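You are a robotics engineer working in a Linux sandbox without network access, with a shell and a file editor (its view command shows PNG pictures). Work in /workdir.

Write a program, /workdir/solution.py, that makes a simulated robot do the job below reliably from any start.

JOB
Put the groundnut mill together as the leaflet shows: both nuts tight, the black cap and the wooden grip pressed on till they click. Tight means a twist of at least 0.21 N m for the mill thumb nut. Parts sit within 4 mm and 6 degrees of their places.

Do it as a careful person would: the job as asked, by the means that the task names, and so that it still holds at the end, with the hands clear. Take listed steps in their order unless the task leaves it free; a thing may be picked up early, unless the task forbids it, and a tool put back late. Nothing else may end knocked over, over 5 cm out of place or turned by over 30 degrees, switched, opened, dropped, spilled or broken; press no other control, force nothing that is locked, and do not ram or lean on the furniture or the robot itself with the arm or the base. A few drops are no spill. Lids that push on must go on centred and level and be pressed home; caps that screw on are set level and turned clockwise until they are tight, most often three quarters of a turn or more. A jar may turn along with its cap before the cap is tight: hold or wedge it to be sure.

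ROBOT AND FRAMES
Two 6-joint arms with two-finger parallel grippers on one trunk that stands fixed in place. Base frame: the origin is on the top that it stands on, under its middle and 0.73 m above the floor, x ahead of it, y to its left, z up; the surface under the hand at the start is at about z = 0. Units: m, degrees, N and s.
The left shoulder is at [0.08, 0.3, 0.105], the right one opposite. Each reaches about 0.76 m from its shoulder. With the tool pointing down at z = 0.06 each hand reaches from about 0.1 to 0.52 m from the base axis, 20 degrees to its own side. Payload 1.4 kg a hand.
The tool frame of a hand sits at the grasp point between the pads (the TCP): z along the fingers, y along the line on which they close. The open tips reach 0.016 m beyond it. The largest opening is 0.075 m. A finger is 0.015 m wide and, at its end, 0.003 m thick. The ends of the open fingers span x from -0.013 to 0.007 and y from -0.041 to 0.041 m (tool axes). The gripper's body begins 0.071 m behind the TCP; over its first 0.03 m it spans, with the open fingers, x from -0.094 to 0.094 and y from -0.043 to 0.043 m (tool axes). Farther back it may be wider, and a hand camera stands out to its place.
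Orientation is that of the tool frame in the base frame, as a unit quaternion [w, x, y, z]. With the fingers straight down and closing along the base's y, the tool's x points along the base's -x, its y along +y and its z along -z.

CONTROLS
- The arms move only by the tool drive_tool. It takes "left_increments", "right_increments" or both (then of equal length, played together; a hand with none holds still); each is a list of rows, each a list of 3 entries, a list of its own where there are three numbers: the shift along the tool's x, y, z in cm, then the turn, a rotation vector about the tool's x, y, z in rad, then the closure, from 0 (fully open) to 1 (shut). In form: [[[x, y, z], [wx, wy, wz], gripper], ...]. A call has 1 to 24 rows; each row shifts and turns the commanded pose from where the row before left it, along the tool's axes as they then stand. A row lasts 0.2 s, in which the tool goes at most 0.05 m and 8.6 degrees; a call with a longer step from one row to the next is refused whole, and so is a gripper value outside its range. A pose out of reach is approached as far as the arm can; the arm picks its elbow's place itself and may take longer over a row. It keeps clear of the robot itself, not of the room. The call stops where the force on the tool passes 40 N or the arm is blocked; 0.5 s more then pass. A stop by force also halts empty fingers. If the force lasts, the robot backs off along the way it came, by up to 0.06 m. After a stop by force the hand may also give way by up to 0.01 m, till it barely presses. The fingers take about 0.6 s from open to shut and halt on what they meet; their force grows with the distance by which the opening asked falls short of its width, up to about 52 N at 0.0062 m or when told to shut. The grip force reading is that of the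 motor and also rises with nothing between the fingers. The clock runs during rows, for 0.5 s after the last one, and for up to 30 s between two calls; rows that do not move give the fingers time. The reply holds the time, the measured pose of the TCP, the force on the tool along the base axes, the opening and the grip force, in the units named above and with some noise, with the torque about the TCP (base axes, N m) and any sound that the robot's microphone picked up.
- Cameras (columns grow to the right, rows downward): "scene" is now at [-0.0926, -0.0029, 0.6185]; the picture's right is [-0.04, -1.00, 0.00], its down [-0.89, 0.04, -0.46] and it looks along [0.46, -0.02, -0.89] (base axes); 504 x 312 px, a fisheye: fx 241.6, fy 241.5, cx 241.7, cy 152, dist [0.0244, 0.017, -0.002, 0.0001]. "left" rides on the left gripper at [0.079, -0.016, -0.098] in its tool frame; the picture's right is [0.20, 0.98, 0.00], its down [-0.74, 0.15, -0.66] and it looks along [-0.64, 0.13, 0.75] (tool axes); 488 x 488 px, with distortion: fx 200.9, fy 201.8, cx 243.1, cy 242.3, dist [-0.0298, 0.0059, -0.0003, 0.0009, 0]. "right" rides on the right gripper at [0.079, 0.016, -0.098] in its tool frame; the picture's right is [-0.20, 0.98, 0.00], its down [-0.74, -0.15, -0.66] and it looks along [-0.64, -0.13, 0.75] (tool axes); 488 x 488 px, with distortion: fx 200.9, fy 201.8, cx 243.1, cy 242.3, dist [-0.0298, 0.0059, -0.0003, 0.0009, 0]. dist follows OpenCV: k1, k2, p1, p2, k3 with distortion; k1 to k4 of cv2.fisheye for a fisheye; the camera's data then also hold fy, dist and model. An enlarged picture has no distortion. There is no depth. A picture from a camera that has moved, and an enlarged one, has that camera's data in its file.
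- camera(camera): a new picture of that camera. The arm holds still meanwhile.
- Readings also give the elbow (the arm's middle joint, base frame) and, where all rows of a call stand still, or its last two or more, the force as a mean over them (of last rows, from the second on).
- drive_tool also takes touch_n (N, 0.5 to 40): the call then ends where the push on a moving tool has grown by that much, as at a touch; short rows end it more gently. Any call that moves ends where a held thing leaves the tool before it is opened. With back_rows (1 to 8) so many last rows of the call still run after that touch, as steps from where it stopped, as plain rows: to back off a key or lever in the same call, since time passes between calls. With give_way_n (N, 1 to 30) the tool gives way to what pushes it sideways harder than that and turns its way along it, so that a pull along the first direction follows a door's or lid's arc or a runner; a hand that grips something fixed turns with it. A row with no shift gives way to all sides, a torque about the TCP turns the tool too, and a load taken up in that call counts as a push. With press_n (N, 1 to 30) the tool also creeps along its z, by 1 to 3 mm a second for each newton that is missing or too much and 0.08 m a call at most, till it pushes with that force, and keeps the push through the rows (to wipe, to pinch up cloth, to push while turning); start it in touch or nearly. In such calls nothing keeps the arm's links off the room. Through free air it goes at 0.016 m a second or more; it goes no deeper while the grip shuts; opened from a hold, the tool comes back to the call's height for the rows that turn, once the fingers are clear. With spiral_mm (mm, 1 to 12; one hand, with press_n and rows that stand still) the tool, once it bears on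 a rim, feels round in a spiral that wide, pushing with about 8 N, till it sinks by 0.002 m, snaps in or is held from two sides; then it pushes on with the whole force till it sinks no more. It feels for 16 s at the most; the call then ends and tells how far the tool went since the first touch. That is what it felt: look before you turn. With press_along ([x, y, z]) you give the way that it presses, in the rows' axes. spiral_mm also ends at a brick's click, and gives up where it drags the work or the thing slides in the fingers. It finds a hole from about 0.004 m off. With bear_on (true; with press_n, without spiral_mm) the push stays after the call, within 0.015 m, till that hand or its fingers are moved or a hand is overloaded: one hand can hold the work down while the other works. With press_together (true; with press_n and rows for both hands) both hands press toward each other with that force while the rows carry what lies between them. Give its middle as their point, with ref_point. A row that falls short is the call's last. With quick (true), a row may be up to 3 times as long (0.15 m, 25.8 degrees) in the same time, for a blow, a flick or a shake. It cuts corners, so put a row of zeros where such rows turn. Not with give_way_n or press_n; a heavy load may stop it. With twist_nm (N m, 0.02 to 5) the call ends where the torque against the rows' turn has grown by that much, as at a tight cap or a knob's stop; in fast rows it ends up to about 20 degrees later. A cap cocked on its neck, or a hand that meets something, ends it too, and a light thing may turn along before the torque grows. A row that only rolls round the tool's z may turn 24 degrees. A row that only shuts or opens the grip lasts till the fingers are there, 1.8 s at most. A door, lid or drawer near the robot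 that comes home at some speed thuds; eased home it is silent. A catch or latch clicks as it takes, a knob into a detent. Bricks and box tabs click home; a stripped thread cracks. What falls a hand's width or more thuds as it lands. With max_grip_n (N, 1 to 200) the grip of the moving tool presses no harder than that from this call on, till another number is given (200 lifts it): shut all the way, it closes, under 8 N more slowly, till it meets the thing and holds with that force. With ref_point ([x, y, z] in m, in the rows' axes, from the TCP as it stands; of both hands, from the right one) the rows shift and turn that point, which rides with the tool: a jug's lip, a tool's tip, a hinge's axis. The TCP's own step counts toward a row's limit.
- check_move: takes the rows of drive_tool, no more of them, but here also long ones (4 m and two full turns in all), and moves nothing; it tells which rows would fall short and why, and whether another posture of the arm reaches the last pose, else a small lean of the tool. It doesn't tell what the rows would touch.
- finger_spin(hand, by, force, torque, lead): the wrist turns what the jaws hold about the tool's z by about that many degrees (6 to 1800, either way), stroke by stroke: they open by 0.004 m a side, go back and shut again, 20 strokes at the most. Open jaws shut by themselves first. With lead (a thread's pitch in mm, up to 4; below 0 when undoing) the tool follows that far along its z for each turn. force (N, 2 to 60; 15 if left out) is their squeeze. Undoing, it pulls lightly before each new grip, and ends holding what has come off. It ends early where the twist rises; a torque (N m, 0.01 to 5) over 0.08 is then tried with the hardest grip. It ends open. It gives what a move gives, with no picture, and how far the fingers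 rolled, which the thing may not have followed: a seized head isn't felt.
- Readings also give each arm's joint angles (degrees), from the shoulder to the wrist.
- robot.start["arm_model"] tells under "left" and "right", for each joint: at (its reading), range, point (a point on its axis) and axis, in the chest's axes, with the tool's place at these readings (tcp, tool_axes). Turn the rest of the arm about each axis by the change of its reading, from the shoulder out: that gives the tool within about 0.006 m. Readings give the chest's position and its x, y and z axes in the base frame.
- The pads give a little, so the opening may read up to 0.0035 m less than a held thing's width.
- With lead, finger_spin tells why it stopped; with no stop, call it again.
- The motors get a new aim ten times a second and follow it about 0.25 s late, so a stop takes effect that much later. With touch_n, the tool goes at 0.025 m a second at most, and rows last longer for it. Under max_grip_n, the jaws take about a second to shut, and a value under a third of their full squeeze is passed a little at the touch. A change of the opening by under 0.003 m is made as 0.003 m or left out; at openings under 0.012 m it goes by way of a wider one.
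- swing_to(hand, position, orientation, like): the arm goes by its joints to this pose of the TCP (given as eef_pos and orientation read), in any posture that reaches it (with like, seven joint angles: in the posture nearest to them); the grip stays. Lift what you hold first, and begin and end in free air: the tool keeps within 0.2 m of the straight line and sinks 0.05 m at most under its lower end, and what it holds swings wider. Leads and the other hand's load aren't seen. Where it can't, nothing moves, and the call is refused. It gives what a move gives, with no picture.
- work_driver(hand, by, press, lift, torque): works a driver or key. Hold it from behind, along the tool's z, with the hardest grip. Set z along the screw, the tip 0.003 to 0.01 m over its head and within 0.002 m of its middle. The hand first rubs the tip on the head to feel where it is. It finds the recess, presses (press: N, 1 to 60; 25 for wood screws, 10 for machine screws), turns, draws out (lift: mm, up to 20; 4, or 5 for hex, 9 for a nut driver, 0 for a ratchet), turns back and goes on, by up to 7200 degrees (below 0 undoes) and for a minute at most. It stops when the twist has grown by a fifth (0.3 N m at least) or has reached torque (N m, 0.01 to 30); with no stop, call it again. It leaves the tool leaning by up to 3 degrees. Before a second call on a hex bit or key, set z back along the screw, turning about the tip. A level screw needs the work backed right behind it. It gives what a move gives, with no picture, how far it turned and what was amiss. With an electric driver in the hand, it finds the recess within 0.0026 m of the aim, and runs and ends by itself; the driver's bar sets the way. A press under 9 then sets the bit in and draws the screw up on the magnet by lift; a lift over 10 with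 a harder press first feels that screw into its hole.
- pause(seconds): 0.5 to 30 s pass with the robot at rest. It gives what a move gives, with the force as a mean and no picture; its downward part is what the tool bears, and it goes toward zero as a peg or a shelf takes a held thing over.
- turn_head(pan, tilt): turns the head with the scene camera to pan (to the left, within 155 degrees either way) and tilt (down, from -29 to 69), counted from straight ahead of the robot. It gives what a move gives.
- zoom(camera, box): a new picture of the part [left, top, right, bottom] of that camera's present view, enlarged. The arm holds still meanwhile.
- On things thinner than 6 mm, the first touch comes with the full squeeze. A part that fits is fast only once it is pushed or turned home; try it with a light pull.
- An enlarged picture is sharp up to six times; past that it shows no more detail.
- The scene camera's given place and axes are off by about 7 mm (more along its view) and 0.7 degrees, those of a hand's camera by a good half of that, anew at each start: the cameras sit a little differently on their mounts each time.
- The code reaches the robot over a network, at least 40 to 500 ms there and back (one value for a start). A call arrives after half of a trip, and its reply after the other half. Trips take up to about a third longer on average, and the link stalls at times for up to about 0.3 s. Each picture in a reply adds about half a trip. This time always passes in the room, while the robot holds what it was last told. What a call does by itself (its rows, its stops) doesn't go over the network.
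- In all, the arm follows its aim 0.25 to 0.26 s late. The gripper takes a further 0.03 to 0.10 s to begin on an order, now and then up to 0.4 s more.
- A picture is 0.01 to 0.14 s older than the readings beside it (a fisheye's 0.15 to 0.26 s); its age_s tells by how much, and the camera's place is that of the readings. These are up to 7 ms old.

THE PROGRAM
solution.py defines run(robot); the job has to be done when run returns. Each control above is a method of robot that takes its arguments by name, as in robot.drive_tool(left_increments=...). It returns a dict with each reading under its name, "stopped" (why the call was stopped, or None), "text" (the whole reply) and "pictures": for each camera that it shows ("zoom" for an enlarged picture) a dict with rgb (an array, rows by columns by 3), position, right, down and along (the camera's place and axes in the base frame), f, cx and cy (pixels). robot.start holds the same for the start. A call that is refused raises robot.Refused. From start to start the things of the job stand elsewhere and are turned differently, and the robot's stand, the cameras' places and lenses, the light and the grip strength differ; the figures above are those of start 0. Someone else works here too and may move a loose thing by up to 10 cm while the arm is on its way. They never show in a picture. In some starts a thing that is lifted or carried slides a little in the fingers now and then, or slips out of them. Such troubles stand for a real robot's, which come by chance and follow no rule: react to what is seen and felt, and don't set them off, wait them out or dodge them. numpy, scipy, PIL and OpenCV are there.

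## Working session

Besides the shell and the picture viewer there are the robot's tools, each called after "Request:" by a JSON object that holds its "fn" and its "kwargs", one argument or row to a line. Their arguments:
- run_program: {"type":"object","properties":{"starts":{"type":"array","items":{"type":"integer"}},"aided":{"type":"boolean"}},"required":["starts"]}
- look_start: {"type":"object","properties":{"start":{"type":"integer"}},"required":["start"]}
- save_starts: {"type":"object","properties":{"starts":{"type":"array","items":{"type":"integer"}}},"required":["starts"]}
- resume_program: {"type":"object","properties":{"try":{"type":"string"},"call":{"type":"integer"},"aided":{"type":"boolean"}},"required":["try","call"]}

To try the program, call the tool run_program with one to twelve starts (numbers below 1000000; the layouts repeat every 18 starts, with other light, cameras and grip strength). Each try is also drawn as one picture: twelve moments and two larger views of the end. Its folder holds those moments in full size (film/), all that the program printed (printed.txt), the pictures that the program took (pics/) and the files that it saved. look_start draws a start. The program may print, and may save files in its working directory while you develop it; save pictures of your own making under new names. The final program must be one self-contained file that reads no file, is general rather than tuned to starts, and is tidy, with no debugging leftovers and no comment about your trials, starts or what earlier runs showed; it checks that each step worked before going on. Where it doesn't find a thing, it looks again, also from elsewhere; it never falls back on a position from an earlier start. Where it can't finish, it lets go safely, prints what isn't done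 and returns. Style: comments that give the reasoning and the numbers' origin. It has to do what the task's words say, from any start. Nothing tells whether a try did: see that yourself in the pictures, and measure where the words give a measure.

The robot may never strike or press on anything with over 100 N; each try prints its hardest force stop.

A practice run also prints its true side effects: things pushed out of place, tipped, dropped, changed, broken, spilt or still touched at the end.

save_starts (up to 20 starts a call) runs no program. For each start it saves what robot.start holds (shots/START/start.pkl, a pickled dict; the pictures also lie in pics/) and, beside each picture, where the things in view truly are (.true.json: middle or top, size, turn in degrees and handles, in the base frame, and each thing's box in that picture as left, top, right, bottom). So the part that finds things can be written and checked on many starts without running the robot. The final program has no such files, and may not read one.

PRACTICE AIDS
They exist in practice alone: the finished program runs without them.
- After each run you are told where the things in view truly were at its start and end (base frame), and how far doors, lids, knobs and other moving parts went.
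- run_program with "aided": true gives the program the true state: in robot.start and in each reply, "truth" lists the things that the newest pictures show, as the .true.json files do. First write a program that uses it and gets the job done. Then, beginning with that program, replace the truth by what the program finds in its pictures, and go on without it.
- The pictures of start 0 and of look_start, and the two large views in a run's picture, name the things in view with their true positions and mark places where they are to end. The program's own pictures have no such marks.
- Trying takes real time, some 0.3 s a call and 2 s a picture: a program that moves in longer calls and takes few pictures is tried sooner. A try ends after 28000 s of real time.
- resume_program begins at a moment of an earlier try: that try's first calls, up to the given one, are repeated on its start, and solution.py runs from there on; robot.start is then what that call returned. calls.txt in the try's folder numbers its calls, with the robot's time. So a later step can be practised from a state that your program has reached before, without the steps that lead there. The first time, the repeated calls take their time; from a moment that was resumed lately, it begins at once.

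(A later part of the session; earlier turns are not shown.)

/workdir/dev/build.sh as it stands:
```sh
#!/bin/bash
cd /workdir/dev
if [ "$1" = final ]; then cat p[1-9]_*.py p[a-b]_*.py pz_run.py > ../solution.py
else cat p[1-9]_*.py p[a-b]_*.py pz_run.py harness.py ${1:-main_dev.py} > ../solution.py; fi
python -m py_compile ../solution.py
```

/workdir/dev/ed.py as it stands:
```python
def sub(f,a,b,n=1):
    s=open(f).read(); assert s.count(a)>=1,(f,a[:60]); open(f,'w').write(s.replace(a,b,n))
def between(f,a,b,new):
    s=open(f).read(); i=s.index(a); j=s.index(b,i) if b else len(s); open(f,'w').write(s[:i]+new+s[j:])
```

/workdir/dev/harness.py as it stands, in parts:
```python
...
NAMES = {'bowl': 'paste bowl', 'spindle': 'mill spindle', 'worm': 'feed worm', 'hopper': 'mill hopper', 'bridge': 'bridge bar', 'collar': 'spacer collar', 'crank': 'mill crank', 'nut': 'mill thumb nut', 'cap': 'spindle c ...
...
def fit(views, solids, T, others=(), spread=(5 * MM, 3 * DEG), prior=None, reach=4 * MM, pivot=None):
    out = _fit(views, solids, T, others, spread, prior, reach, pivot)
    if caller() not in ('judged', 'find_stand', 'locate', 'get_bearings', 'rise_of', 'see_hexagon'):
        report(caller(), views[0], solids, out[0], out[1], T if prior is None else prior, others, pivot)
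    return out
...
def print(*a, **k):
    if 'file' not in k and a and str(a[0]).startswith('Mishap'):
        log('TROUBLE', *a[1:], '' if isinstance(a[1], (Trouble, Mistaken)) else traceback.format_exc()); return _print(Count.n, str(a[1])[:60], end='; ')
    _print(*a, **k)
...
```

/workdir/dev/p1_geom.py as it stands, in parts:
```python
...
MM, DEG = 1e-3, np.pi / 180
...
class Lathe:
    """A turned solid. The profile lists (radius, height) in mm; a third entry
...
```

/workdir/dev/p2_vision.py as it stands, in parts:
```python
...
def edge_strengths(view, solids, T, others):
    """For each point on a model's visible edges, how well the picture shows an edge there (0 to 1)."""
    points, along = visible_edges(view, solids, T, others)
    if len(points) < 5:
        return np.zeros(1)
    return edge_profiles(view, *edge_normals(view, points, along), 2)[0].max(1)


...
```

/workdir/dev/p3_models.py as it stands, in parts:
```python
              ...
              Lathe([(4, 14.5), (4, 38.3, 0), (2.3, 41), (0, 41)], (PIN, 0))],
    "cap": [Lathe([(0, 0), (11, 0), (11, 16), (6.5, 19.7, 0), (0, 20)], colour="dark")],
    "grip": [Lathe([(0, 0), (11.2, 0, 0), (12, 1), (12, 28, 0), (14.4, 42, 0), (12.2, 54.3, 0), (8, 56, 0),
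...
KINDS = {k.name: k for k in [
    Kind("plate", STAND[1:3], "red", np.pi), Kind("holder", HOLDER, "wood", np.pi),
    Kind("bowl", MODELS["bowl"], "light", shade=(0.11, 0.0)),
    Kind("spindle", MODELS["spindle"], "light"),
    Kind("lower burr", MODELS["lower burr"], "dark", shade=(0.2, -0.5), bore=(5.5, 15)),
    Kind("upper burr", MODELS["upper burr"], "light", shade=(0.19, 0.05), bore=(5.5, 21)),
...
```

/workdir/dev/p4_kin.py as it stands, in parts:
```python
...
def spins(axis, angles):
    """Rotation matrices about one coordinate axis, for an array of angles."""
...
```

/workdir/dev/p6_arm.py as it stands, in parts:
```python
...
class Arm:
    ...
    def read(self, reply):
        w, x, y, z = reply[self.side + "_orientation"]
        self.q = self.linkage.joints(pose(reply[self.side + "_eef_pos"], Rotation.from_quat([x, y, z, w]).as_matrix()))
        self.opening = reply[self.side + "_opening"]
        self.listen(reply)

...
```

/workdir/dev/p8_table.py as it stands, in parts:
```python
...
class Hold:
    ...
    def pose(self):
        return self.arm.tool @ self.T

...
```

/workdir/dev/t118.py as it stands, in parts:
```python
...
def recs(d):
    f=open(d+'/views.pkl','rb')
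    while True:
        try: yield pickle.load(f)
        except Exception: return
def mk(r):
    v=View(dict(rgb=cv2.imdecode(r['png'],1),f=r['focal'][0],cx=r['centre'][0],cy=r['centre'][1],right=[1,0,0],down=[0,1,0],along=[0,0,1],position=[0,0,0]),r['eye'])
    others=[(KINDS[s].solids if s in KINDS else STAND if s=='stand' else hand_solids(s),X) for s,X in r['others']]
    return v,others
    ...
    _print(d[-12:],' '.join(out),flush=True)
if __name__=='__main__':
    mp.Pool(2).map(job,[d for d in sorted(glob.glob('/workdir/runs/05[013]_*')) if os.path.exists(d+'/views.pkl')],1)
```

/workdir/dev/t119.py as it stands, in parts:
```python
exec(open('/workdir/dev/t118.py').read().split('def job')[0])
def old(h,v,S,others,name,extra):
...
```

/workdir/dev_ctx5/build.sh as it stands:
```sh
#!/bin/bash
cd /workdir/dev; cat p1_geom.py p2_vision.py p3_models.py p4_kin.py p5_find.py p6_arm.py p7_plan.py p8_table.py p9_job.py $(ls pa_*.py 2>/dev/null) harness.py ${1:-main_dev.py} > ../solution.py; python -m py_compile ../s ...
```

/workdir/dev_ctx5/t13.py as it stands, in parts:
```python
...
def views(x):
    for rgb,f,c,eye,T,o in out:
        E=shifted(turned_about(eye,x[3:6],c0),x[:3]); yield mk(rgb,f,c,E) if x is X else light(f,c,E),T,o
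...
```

View /tmp/m.png

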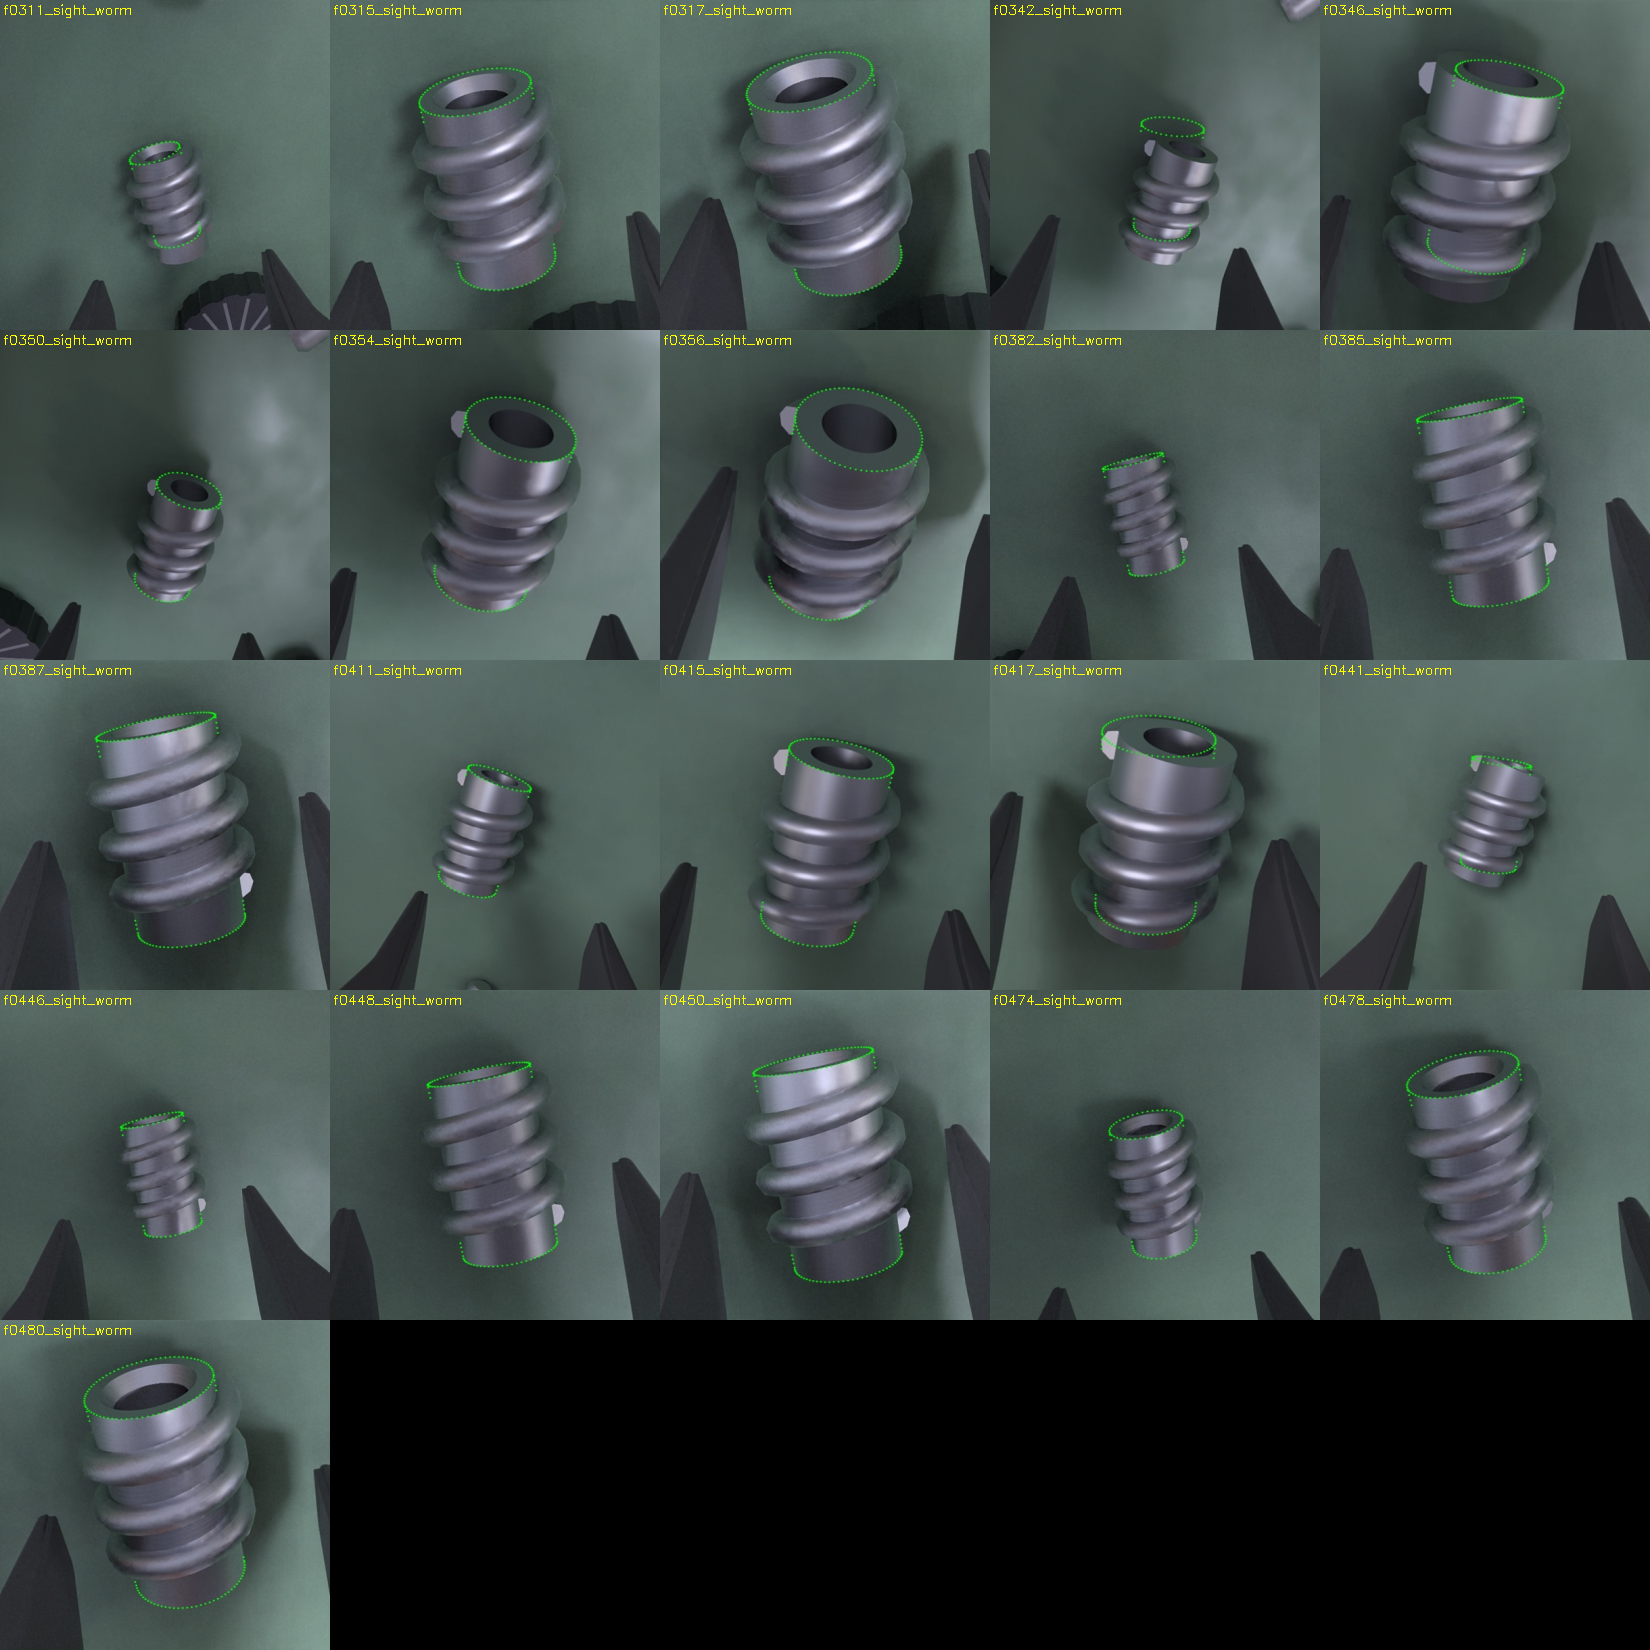

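```bash
cd /workdir/dev; cat > /tmp/e.py <<'E'
from ed import *
sub('p3_models.py','''    "cap": [Lathe([(0, 0), (11, 0), (11, 16), (6.5, 19.7, 0), (0, 20)], colour="dark")],''',
'''    "cap": [Lathe([(5.2, 0), (11, 0), (11, 16), (6.5, 19.7, 0), (0, 20), (0, 12), (4, 12, 0), (4, 1.3), (5.2, 0, 0)],
                  colour="dark")],''')
E
PYTHONPATH=. python /tmp/e.py; ./build.sh; cat > t120.py <<'E'
exec(open('/workdir/dev/t118.py').read().split('def job')[0])
W=dict(cap=8,worm=17)
def ev(v,S,T,o): return np.sum(edge_strengths(v,S,T,o)-0.3)
def job(d):
    best={}; rows=[]
    for r in recs(d):
        if r['who']=='sight' and r['name'] in W and (r['n'] not in best or r['sup']>best[r['n']]['sup']+0.05): best[r['n']]=r
    for n,r in best.items():
        try: v,others=mk(r)
        except Exception: continue
        S=KINDS[r['name']].solids; T=r['T']
        twin=T@pose((0,0,2*W[r['name']]*MM),spins(0,np.pi))
        sp=(1*MM,1*DEG)
        T2,s2=fit([v],S,twin,others,sp,reach=1*MM); T1,s1=fit([v],S,T,others,sp,reach=1*MM)
        tr=[t['tilt'] for t in r['truth'] if t['name']==NAMES[r['name']]]
        rows.append((d[-12:],n,r['name'],round(float(np.arccos(np.clip(T[2,2],-1,1))/DEG)),tr,round(r['sup'],2),round(ev(v,S,twin,others)-ev(v,S,T,others),1),round(ev(v,S,T2,others)-ev(v,S,T1,others),1),round(s1,2),round(s2,2)))
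    return rows
if __name__=='__main__':
    ds=sorted(d[:-10] for d in glob.glob('/workdir/runs/0[345]*/views.pkl'))
    print(len(ds))
    with mp.Pool(2) as p: R=sum(p.map(job,ds),[])
    pickle.dump(R,open('/tmp/flip.pkl','wb'))
    for name in W:
        up=np.array([r[6:8] for r in R if r[2]==name and r[3]<10 and r[4] and r[4][0]<10]); print(name,len(up),np.percentile(up,[0,50,95,99,100],axis=0).T)
    for r in R:
        if r[3]>10 or (r[4] and r[4][0]>10) or r[6]>2: print(r)
E
time python t120.py
```

```text
104
cap 249 [[-23.1   -7.4    2.7    6.3   13.9 ]
 [-25.4   -6.3    4.6    8.81  13.6 ]]
worm 328 [[ -74.4   -56.85   -9.6     5.84   12.2 ]
 [-104.    -56.3    -7.92    6.87   11.1 ]]
('s/033_start8', 277, 'worm', 0, [0], 0.53, np.float32(12.2), np.float32(10.6), 0.61, 0.6)
('/036_start15', 148, 'worm', 0, [0], 0.73, np.float32(7.7), np.float32(11.1), 0.74, 0.63)
('/036_start16', 655, 'cap', 0, [0], 0.79, np.float32(3.1), np.float32(2.7), 0.79, 0.57)
('s/036_start3', 137, 'worm', 0, [0], 0.48, np.float32(6.6), np.float32(6.2), 0.53, 0.51)
('s/037_start0', 818, 'worm', 90, [90], 0.44, np.float32(-4.0), np.float32(-6.6), 0.31, 0.34)
('s/037_start0', 820, 'worm', 90, [90], 0.37, np.float32(4.7), np.float32(2.2), 0.24, 0.29)
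('s/037_start0', 822, 'worm', 90, [90], 0.26, np.float32(6.6), np.float32(8.7), 0.18, 0.2)
('s/037_start0', 833, 'worm', 90, [90], 0.43, np.float32(7.4), np.float32(6.9), 0.32, 0.41)
('s/037_start0', 835, 'worm', 90, [90], 0.27, np.float32(-2.8), np.float32(-5.2), 0.24, 0.24)
('/037_start12', 444, 'worm', 90, [90], 0.75, np.float32(26.6), np.float32(23.4), 0.36, 0.79)
('/037_start12', 450, 'worm', 90, [90], 0.75, np.float32(-42.6), np.float32(-47.7), 0.69, 0.59)
('/037_start12', 453, 'worm', 90, [90], 0.71, np.float32(-65.0), np.float32(-71.6), 0.58, 0.54)
('/037_start12', 455, 'worm', 90, [90], 0.73, np.float32(-87.9), np.float32(-95.4), 0.59, 0.49)
('/037_start12', 477, 'worm', 90, [90], 0.48, np.float32(-8.8), np.float32(-8.4), 0.44, 0.4)
('/037_start12', 479, 'worm', 90, [90], 0.47, np.float32(-13.9), np.float32(-20.6), 0.35, 0.36)
('/037_start12', 481, 'worm', 90, [90], 0.41, np.float32(-0.8), np.float32(-20.9), 0.31, 0.31)
('/037_start12', 488, 'worm', 90, [90], 0.76, np.float32(-41.9), np.float32(-42.0), 0.69, 0.59)
('/037_start12', 490, 'worm', 90, [90], 0.71, np.float32(-76.6), np.float32(-76.3), 0.61, 0.55)
('/037_start12', 492, 'worm', 90, [90], 0.41, np.float32(-5.0), np.float32(-27.8), 0.32, 0.3)
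('/037_start12', 514, 'worm', 90, [90], 0.73, np.float32(-43.8), np.float32(-43.6), 0.67, 0.57)
('/037_start12', 517, 'worm', 90, [90], 0.46, np.float32(-8.1), np.float32(-14.8), 0.33, 0.35)
('/037_start12', 519, 'worm', 90, [90], 0.46, np.float32(-3.6), np.float32(-8.1), 0.29, 0.28)
('/037_start12', 525, 'worm', 90, [90], 0.4, np.float32(-13.4), np.float32(-13.7), 0.35, 0.33)
('/037_start12', 530, 'worm', 90, [90], 0.33, np.float32(-7.4), np.float32(-7.8), 0.26, 0.27)
('/037_start12', 532, 'worm', 90, [90], 0.34, np.float32(6.9), np.float32(12.9), 0.25, 0.32)
('/037_start13', 311, 'worm', 90, [0], 0.51, np.float32(-18.2), np.float32(-20.5), 0.49, 0.42)
('/037_start13', 315, 'worm', 90, [0], 0.66, np.float32(-33.2), np.float32(-33.4), 0.59, 0.47)
('/037_start13', 317, 'worm', 90, [0], 0.75, np.float32(-48.3), np.float32(-48.5), 0.63, 0.56)
('/037_start13', 342, 'worm', 90, [0], 0.51, np.float32(10.7), np.float32(9.2), 0.36, 0.48)
('/037_start13', 346, 'worm', 90, [0], 0.36, np.float32(27.3), np.float32(24.5), 0.25, 0.34)
('/037_start13', 350, 'worm', 90, [0], 0.66, np.float32(33.2), np.float32(32.3), 0.47, 0.82)
('/037_start13', 354, 'worm', 90, [0], 0.74, np.float32(63.3), np.float32(63.3), 0.45, 0.84)
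('/037_start13', 356, 'worm', 90, [0], 0.71, np.float32(72.3), np.float32(77.0), 0.31, 0.8)
('/037_start13', 382, 'worm', 90, [0], 0.66, np.float32(-3.5), np.float32(-3.5), 0.61, 0.62)
('/037_start13', 385, 'worm', 90, [0], 0.65, np.float32(-22.3), np.float32(-21.7), 0.62, 0.54)
('/037_start13', 387, 'worm', 90, [0], 0.66, np.float32(-46.2), np.float32(-50.3), 0.64, 0.51)
('/037_start13', 411, 'worm', 90, [0], 0.65, np.float32(14.5), np.float32(17.7), 0.46, 0.68)
('/037_start13', 415, 'worm', 90, [0], 0.69, np.float32(58.7), np.float32(57.7), 0.43, 0.76)
('/037_start13', 417, 'worm', 90, [0], 0.38, np.float32(3.5), np.float32(1.4), 0.29, 0.33)
('/037_start13', 441, 'worm', 89, [0], 0.49, np.float32(3.0), np.float32(3.6), 0.54, 0.59)
('/037_start13', 446, 'worm', 90, [0], 0.62, np.float32(-3.4), np.float32(-4.1), 0.58, 0.6)
('/037_start13', 448, 'worm', 91, [0], 0.67, np.float32(-8.9), np.float32(-2.9), 0.65, 0.57)
('/037_start13', 450, 'worm', 91, [0], 0.69, np.float32(-44.3), np.float32(-35.0), 0.68, 0.54)
('/037_start13', 474, 'worm', 90, [0], 0.65, np.float32(-26.2), np.float32(-24.3), 0.6, 0.5)
('/037_start13', 478, 'worm', 90, [0], 0.62, np.float32(-37.4), np.float32(-35.9), 0.56, 0.49)
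('/037_start13', 480, 'worm', 90, [0], 0.63, np.float32(-52.1), np.float32(-52.5), 0.57, 0.48)
('/037_start13', 503, 'worm', 90, [0], 0.59, np.float32(-11.1), np.float32(-20.4), 0.53, 0.46)
('/037_start13', 507, 'worm', 90, [0], 0.65, np.float32(-33.6), np.float32(-30.2), 0.55, 0.44)
('/037_start13', 509, 'worm', 90, [0], 0.67, np.float32(-44.5), np.float32(-43.5), 0.56, 0.52)
('/037_start13', 526, 'worm', 90, [0], 0.69, np.float32(32.6), np.float32(33.5), 0.45, 0.8)
('s/037_start6', 626, 'worm', 90, [0], 0.76, np.float32(33.8), np.float32(21.2), 0.39, 0.82)
('s/037_start6', 629, 'worm', 89, [0], 0.59, np.float32(-21.2), np.float32(-19.6), 0.55, 0.53)
('s/037_start6', 633, 'worm', 90, [0], 0.38, np.float32(-22.4), np.float32(-27.4), 0.43, 0.32)
('s/037_start6', 635, 'worm', 90, [0], 0.39, np.float32(-20.3), np.float32(-39.7), 0.43, 0.32)
('s/037_start6', 661, 'worm', 90, [0], 0.4, np.float32(6.5), np.float32(7.5), 0.31, 0.42)
('s/037_start6', 667, 'worm', 90, [0], 0.4, np.float32(-0.1), np.float32(-3.3), 0.32, 0.34)
('s/037_start6', 671, 'worm', 90, [0], 0.39, np.float32(6.5), np.float32(-17.9), 0.28, 0.3)
('s/037_start6', 674, 'worm', 90, [0], 0.49, np.float32(-11.7), np.float32(-18.8), 0.39, 0.37)
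('s/037_start6', 676, 'worm', 90, [0], 0.44, np.float32(3.1), np.float32(-19.1), 0.32, 0.36)
('/038_start30', 326, 'worm', 0, [0], 0.48, np.float32(3.8), np.float32(-0.6), 0.49, 0.48)
('/041_start28', 625, 'cap', 0, [0], 0.76, np.float32(13.9), np.float32(13.6), 0.77, 0.57)
('/046_start63', 192, 'worm', 90, [90], 0.56, np.float32(-32.4), np.float32(-34.6), 0.57, 0.46)
('/046_start63', 195, 'worm', 90, [90], 0.58, np.float32(-32.4), np.float32(-33.5), 0.58, 0.5)
('/046_start63', 198, 'worm', 90, [90], 0.6, np.float32(-41.0), np.float32(-41.5), 0.61, 0.53)
('/046_start63', 212, 'worm', 90, [90], 0.59, np.float32(-0.3), np.float32(-0.3), 0.61, 0.59)
('/046_start63', 214, 'worm', 90, [90], 0.69, np.float32(-0.4), np.float32(-0.5), 0.69, 0.69)
('/046_start63', 217, 'worm', 90, [90], 0.59, np.float32(-0.6), np.float32(-0.6), 0.68, 0.68)
('/046_start67', 643, 'cap', 0, [0], 0.78, np.float32(2.6), np.float32(5.2), 0.78, 0.56)
('/050_start58', 165, 'worm', 0, [0], 0.34, np.float32(10.9), np.float32(6.5), 0.33, 0.36)
('/050_start82', 658, 'cap', 0, [0], 0.82, np.float32(4.2), np.float32(4.4), 0.82, 0.6)
('051_start103', 679, 'cap', 0, [0], 0.81, np.float32(6.3), np.float32(8.6), 0.82, 0.6)
('/051_start76', 584, 'cap', 0, [0], 0.81, np.float32(4.2), np.float32(4.1), 0.82, 0.59)
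('/051_start79', 652, 'cap', 0, [0], 0.84, np.float32(4.3), np.float32(6.9), 0.84, 0.61)
('/051_start85', 343, 'worm', 89, [90], 0.65, np.float32(-18.1), np.float32(-16.5), 0.75, 0.48)
('/051_start85', 346, 'worm', 89, [90], 0.64, np.float32(-39.4), np.float32(-35.2), 0.8, 0.48)
('/051_start85', 349, 'worm', 90, [90], 0.47, np.float32(-48.1), np.float32(-58.8), 0.63, 0.28)
('/051_start85', 367, 'worm', 90, [90], 0.7, np.float32(-6.6), np.float32(-40.5), 0.5, 0.69)
('/051_start85', 370, 'worm', 90, [90], 0.45, np.float32(-0.4), np.float32(-0.4), 0.47, 0.46)
('/051_start85', 379, 'worm', 90, [90], 0.62, np.float32(-5.1), np.float32(-5.4), 0.62, 0.61)
('/051_start85', 382, 'worm', 90, [90], 0.53, np.float32(-0.4), np.float32(-0.8), 0.64, 0.63)
('/051_start85', 385, 'worm', 90, [90], 0.53, np.float32(-1.0), np.float32(-1.2), 0.65, 0.64)
('/051_start88', 793, 'cap', 0, [0], 0.81, np.float32(2.7), np.float32(11.0), 0.8, 0.56)
('/051_start89', 745, 'cap', 0, [0], 0.78, np.float32(2.7), np.float32(3.3), 0.8, 0.56)
('/051_start99', 587, 'cap', 0, [0], 0.88, np.float32(6.3), np.float32(6.1), 0.89, 0.68)
('/051_start99', 590, 'cap', 0, [0], 0.85, np.float32(3.3), np.float32(3.1), 0.87, 0.62)
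('/051_start99', 592, 'cap', 0, [0], 0.78, np.float32(6.5), np.float32(4.9), 0.81, 0.58)
('053_start108', 584, 'cap', 0, [0], 0.9, np.float32(2.2), np.float32(4.6), 0.91, 0.64)
('055_start120', 904, 'cap', 89, [86], 0.72, np.float32(-11.6), np.float32(-8.9), 0.84, 0.62)
('055_start120', 907, 'cap', 89, [86], 0.7, np.float32(-23.0), np.float32(-22.2), 0.8, 0.58)
('055_start120', 910, 'cap', 90, [86], 0.72, np.float32(-22.3), np.float32(-21.9), 0.79, 0.57)
('055_start120', 928, 'cap', 89, [86], 0.56, np.float32(-10.8), np.float32(-8.9), 0.57, 0.56)
('055_start120', 932, 'cap', 90, [86], 0.57, np.float32(-12.4), np.float32(-13.1), 0.63, 0.56)
('055_start120', 935, 'cap', 90, [86], 0.64, np.float32(-11.4), np.float32(-13.0), 0.68, 0.62)
('055_start121', 774, 'cap', 0, [0], 0.75, np.float32(3.0), np.float32(9.0), 0.75, 0.53)
('055_start121', 796, 'cap', 91, [86], 0.62, np.float32(21.8), np.float32(39.9), 0.77, 0.74)
('055_start121', 799, 'cap', 90, [86], 0.66, np.float32(36.5), np.float32(60.4), 0.82, 0.78)
('055_start121', 802, 'cap', 90, [86], 0.62, np.float32(38.2), np.float32(66.2), 0.73, 0.74)
('055_start121', 821, 'cap', 91, [86], 0.63, np.float32(8.3), np.float32(-19.8), 0.65, 0.7)
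('055_start121', 824, 'cap', 90, [86], 0.63, np.float32(12.1), np.float32(8.6), 0.68, 0.68)
('055_start121', 827, 'cap', 90, [86], 0.53, np.float32(-39.2), np.float32(-48.4), 0.67, 0.55)
('055_start121', 979, 'cap', 91, [86], 0.63, np.float32(9.0), np.float32(-24.6), 0.69, 0.71)
('055_start121', 982, 'cap', 90, [86], 0.59, np.float32(11.5), np.float32(-29.6), 0.7, 0.66)
('055_start121', 985, 'cap', 89, [86], 0.53, np.float32(-40.4), np.float32(-43.0), 0.67, 0.54)
('055_start121', 1166, 'cap', 91, [86], 0.63, np.float32(7.9), np.float32(-25.1), 0.72, 0.71)
('055_start121', 1170, 'cap', 90, [86], 0.62, np.float32(12.4), np.float32(15.0), 0.67, 0.67)
('055_start121', 1173, 'cap', 89, [86], 0.55, np.float32(-41.3), np.float32(-36.9), 0.69, 0.57)
('055_start124', 772, 'cap', 0, [163], 0.86, np.float32(31.0), np.float32(31.4), 0.86, 0.84)
('055_start124', 775, 'cap', 0, [163], 0.85, np.float32(53.5), np.float32(52.6), 0.85, 0.85)
('055_start124', 777, 'cap', 0, [163], 0.85, np.float32(77.2), np.float32(78.4), 0.85, 0.85)
('055_start124', 941, 'cap', 1, [180], 0.79, np.float32(36.7), np.float32(37.7), 0.83, 0.81)
('055_start124', 943, 'cap', 0, [180], 0.82, np.float32(74.6), np.float32(76.3), 0.85, 0.85)
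('055_start124', 945, 'cap', 0, [180], 0.83, np.float32(85.9), np.float32(89.3), 0.84, 0.85)
('055_start124', 1050, 'cap', 0, [177], 0.86, np.float32(41.8), np.float32(42.0), 0.87, 0.85)
('055_start124', 1052, 'cap', 0, [177], 0.86, np.float32(75.8), np.float32(76.0), 0.86, 0.86)
('055_start124', 1054, 'cap', 0, [177], 0.84, np.float32(86.5), np.float32(88.2), 0.84, 0.85)
('055_start124', 1171, 'cap', 0, [180], 0.84, np.float32(39.6), np.float32(40.3), 0.86, 0.84)
('055_start124', 1173, 'cap', 0, [180], 0.83, np.float32(76.5), np.float32(81.3), 0.86, 0.85)
('055_start124', 1175, 'cap', 0, [180], 0.8, np.float32(76.3), np.float32(78.7), 0.81, 0.83)
('055_start124', 1309, 'cap', 0, [180], 0.86, np.float32(39.3), np.float32(39.9), 0.87, 0.85)
('055_start124', 1312, 'cap', 0, [180], 0.84, np.float32(80.8), np.float32(81.3), 0.85, 0.86)
('055_start124', 1314, 'cap', 0, [180], 0.8, np.float32(78.4), np.float32(81.8), 0.81, 0.83)
('055_start124', 1446, 'cap', 1, [180], 0.84, np.float32(29.3), np.float32(29.2), 0.87, 0.84)
('055_start124', 1448, 'cap', 0, [180], 0.83, np.float32(50.2), np.float32(51.1), 0.84, 0.83)
('055_start124', 1450, 'cap', 0, [180], 0.84, np.float32(81.6), np.float32(81.6), 0.84, 0.85)
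('055_start124', 1565, 'cap', 1, [180], 0.87, np.float32(31.9), np.float32(31.8), 0.88, 0.85)
('055_start124', 1568, 'cap', 0, [180], 0.83, np.float32(51.9), np.float32(52.9), 0.83, 0.83)
('055_start124', 1570, 'cap', 0, [180], 0.83, np.float32(74.9), np.float32(75.7), 0.83, 0.82)
('055_start125', 1266, 'cap', 0, [0], 0.9, np.float32(5.0), np.float32(7.4), 0.9, 0.63)
('055_start127', 837, 'cap', 0, [0], 0.82, np.float32(3.8), np.float32(7.4), 0.83, 0.58)
real	1m14.485s
user	1m30.242s
sys	0m4.859s
```

```bash
cd /workdir/dev; sed -i 's/edge_strengths(v,S,T,o)-0.3)/edge_strengths(v,S,T,o)-0.5).item()/; s/if r\[3\]>10 or (r\[4\] and r\[4\]\[0\]>10) or r\[6\]>2: print(r)/if (r[3]>10 and r[2]=="cap") or (r[4] and r[4][0]>100 and r[1]<1000) or r[6]>2: print(r)/' t120.py; python t120.py
```

```text
104
cap 249 [[-48.1  -25.3  -14.9  -11.94  -6.5 ]
 [-50.4  -23.9  -13.58 -10.37  -6.7 ]]
worm 328 [[ -88.4   -69.8   -18.49   -0.4     7.4 ]
 [-119.4   -69.75  -13.44    0.03    6.3 ]]
('s/033_start8', 277, 'worm', 0, [0], 0.53, 7.4, 6.2, 0.61, 0.6)
('/036_start15', 148, 'worm', 0, [0], 0.73, 2.9, 6.3, 0.74, 0.63)
('s/037_start0', 818, 'worm', 90, [90], 0.44, 5.4, 2.8, 0.31, 0.34)
('s/037_start0', 820, 'worm', 90, [90], 0.37, 24.1, 21.6, 0.24, 0.29)
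('s/037_start0', 822, 'worm', 90, [90], 0.26, 27.0, 29.5, 0.18, 0.2)
('s/037_start0', 833, 'worm', 90, [90], 0.43, 13.4, 13.1, 0.32, 0.41)
('s/037_start0', 835, 'worm', 90, [90], 0.27, 10.2, 7.8, 0.24, 0.24)
('/037_start12', 444, 'worm', 90, [90], 0.75, 35.4, 32.4, 0.36, 0.79)
('/037_start12', 481, 'worm', 90, [90], 0.41, 16.8, -3.1, 0.31, 0.31)
('/037_start12', 492, 'worm', 90, [90], 0.41, 18.6, -4.6, 0.32, 0.3)
('/037_start12', 517, 'worm', 90, [90], 0.46, 10.5, 3.4, 0.33, 0.35)
('/037_start12', 519, 'worm', 90, [90], 0.46, 19.0, 14.5, 0.29, 0.28)
('/037_start12', 530, 'worm', 90, [90], 0.33, 5.0, 4.4, 0.26, 0.27)
('/037_start12', 532, 'worm', 90, [90], 0.34, 22.3, 28.1, 0.25, 0.32)
('/037_start13', 342, 'worm', 90, [0], 0.51, 16.5, 14.6, 0.36, 0.48)
('/037_start13', 346, 'worm', 90, [0], 0.36, 37.5, 34.3, 0.25, 0.34)
('/037_start13', 350, 'worm', 90, [0], 0.66, 40.6, 39.5, 0.47, 0.82)
('/037_start13', 354, 'worm', 90, [0], 0.74, 76.9, 76.9, 0.45, 0.84)
('/037_start13', 356, 'worm', 90, [0], 0.71, 90.3, 95.2, 0.31, 0.8)
('/037_start13', 411, 'worm', 90, [0], 0.65, 19.3, 22.5, 0.46, 0.68)
('/037_start13', 415, 'worm', 90, [0], 0.69, 69.1, 68.1, 0.43, 0.76)
('/037_start13', 417, 'worm', 90, [0], 0.38, 14.5, 12.4, 0.29, 0.33)
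('/037_start13', 441, 'worm', 89, [0], 0.49, 6.0, 6.2, 0.54, 0.59)
('/037_start13', 526, 'worm', 90, [0], 0.69, 39.8, 40.7, 0.45, 0.8)
('s/037_start6', 626, 'worm', 90, [0], 0.76, 43.0, 30.4, 0.39, 0.82)
('s/037_start6', 661, 'worm', 90, [0], 0.4, 15.5, 16.5, 0.31, 0.42)
('s/037_start6', 667, 'worm', 90, [0], 0.4, 5.3, 2.1, 0.32, 0.34)
('s/037_start6', 671, 'worm', 90, [0], 0.39, 18.7, -5.5, 0.28, 0.3)
('s/037_start6', 676, 'worm', 90, [0], 0.44, 19.9, -1.7, 0.32, 0.36)
('055_start120', 904, 'cap', 89, [86], 0.72, -21.8, -18.9, 0.84, 0.62)
('055_start120', 907, 'cap', 89, [86], 0.7, -41.0, -40.2, 0.8, 0.58)
('055_start120', 910, 'cap', 90, [86], 0.72, -42.7, -42.3, 0.79, 0.57)
('055_start120', 928, 'cap', 89, [86], 0.56, -10.8, -5.3, 0.57, 0.56)
('055_start120', 932, 'cap', 90, [86], 0.57, -12.4, -12.7, 0.63, 0.56)
('055_start120', 935, 'cap', 90, [86], 0.64, -11.4, -13.0, 0.68, 0.62)
('055_start121', 796, 'cap', 91, [86], 0.62, 6.4, 24.3, 0.77, 0.74)
('055_start121', 799, 'cap', 90, [86], 0.66, 17.1, 40.4, 0.82, 0.78)
('055_start121', 802, 'cap', 90, [86], 0.62, 17.0, 44.0, 0.73, 0.74)
('055_start121', 821, 'cap', 91, [86], 0.63, 5.1, -6.6, 0.65, 0.7)
('055_start121', 824, 'cap', 90, [86], 0.63, 12.1, 5.0, 0.68, 0.68)
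('055_start121', 827, 'cap', 90, [86], 0.53, -20.6, -30.2, 0.67, 0.55)
('055_start121', 979, 'cap', 91, [86], 0.63, 5.8, -11.0, 0.69, 0.71)
('055_start121', 982, 'cap', 90, [86], 0.59, 11.5, -14.4, 0.7, 0.66)
('055_start121', 985, 'cap', 89, [86], 0.53, -21.8, -25.0, 0.67, 0.54)
('055_start121', 1166, 'cap', 91, [86], 0.63, 4.7, -11.5, 0.72, 0.71)
('055_start121', 1170, 'cap', 90, [86], 0.62, 12.4, 11.4, 0.67, 0.67)
('055_start121', 1173, 'cap', 89, [86], 0.55, -23.1, -18.7, 0.69, 0.57)
('055_start124', 772, 'cap', 0, [163], 0.86, 20.2, 20.6, 0.86, 0.84)
('055_start124', 775, 'cap', 0, [163], 0.85, 36.5, 35.4, 0.85, 0.85)
('055_start124', 777, 'cap', 0, [163], 0.85, 53.4, 54.6, 0.85, 0.85)
('055_start124', 941, 'cap', 1, [180], 0.79, 22.9, 23.9, 0.83, 0.81)
('055_start124', 943, 'cap', 0, [180], 0.82, 52.2, 53.9, 0.85, 0.85)
('055_start124', 945, 'cap', 0, [180], 0.83, 60.7, 63.7, 0.84, 0.85)
('055_start124', 1050, 'cap', 0, [177], 0.86, 28.4, 28.6, 0.87, 0.85)
('055_start124', 1052, 'cap', 0, [177], 0.86, 53.8, 53.6, 0.86, 0.86)
('055_start124', 1054, 'cap', 0, [177], 0.84, 61.7, 63.4, 0.84, 0.85)
('055_start124', 1171, 'cap', 0, [180], 0.84, 26.6, 27.5, 0.86, 0.84)
('055_start124', 1173, 'cap', 0, [180], 0.83, 53.3, 57.7, 0.86, 0.85)
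('055_start124', 1175, 'cap', 0, [180], 0.8, 51.7, 53.7, 0.81, 0.83)
('055_start124', 1309, 'cap', 0, [180], 0.86, 26.5, 27.1, 0.87, 0.85)
('055_start124', 1312, 'cap', 0, [180], 0.84, 57.6, 58.1, 0.85, 0.86)
('055_start124', 1314, 'cap', 0, [180], 0.8, 53.8, 56.8, 0.81, 0.83)
('055_start124', 1446, 'cap', 1, [180], 0.84, 18.9, 19.0, 0.87, 0.84)
('055_start124', 1448, 'cap', 0, [180], 0.83, 33.4, 33.9, 0.84, 0.83)
('055_start124', 1450, 'cap', 0, [180], 0.84, 57.4, 57.6, 0.84, 0.85)
('055_start124', 1565, 'cap', 1, [180], 0.87, 20.7, 20.6, 0.88, 0.85)
('055_start124', 1568, 'cap', 0, [180], 0.83, 34.9, 35.7, 0.83, 0.83)
('055_start124', 1570, 'cap', 0, [180], 0.83, 51.3, 51.9, 0.83, 0.82)
```

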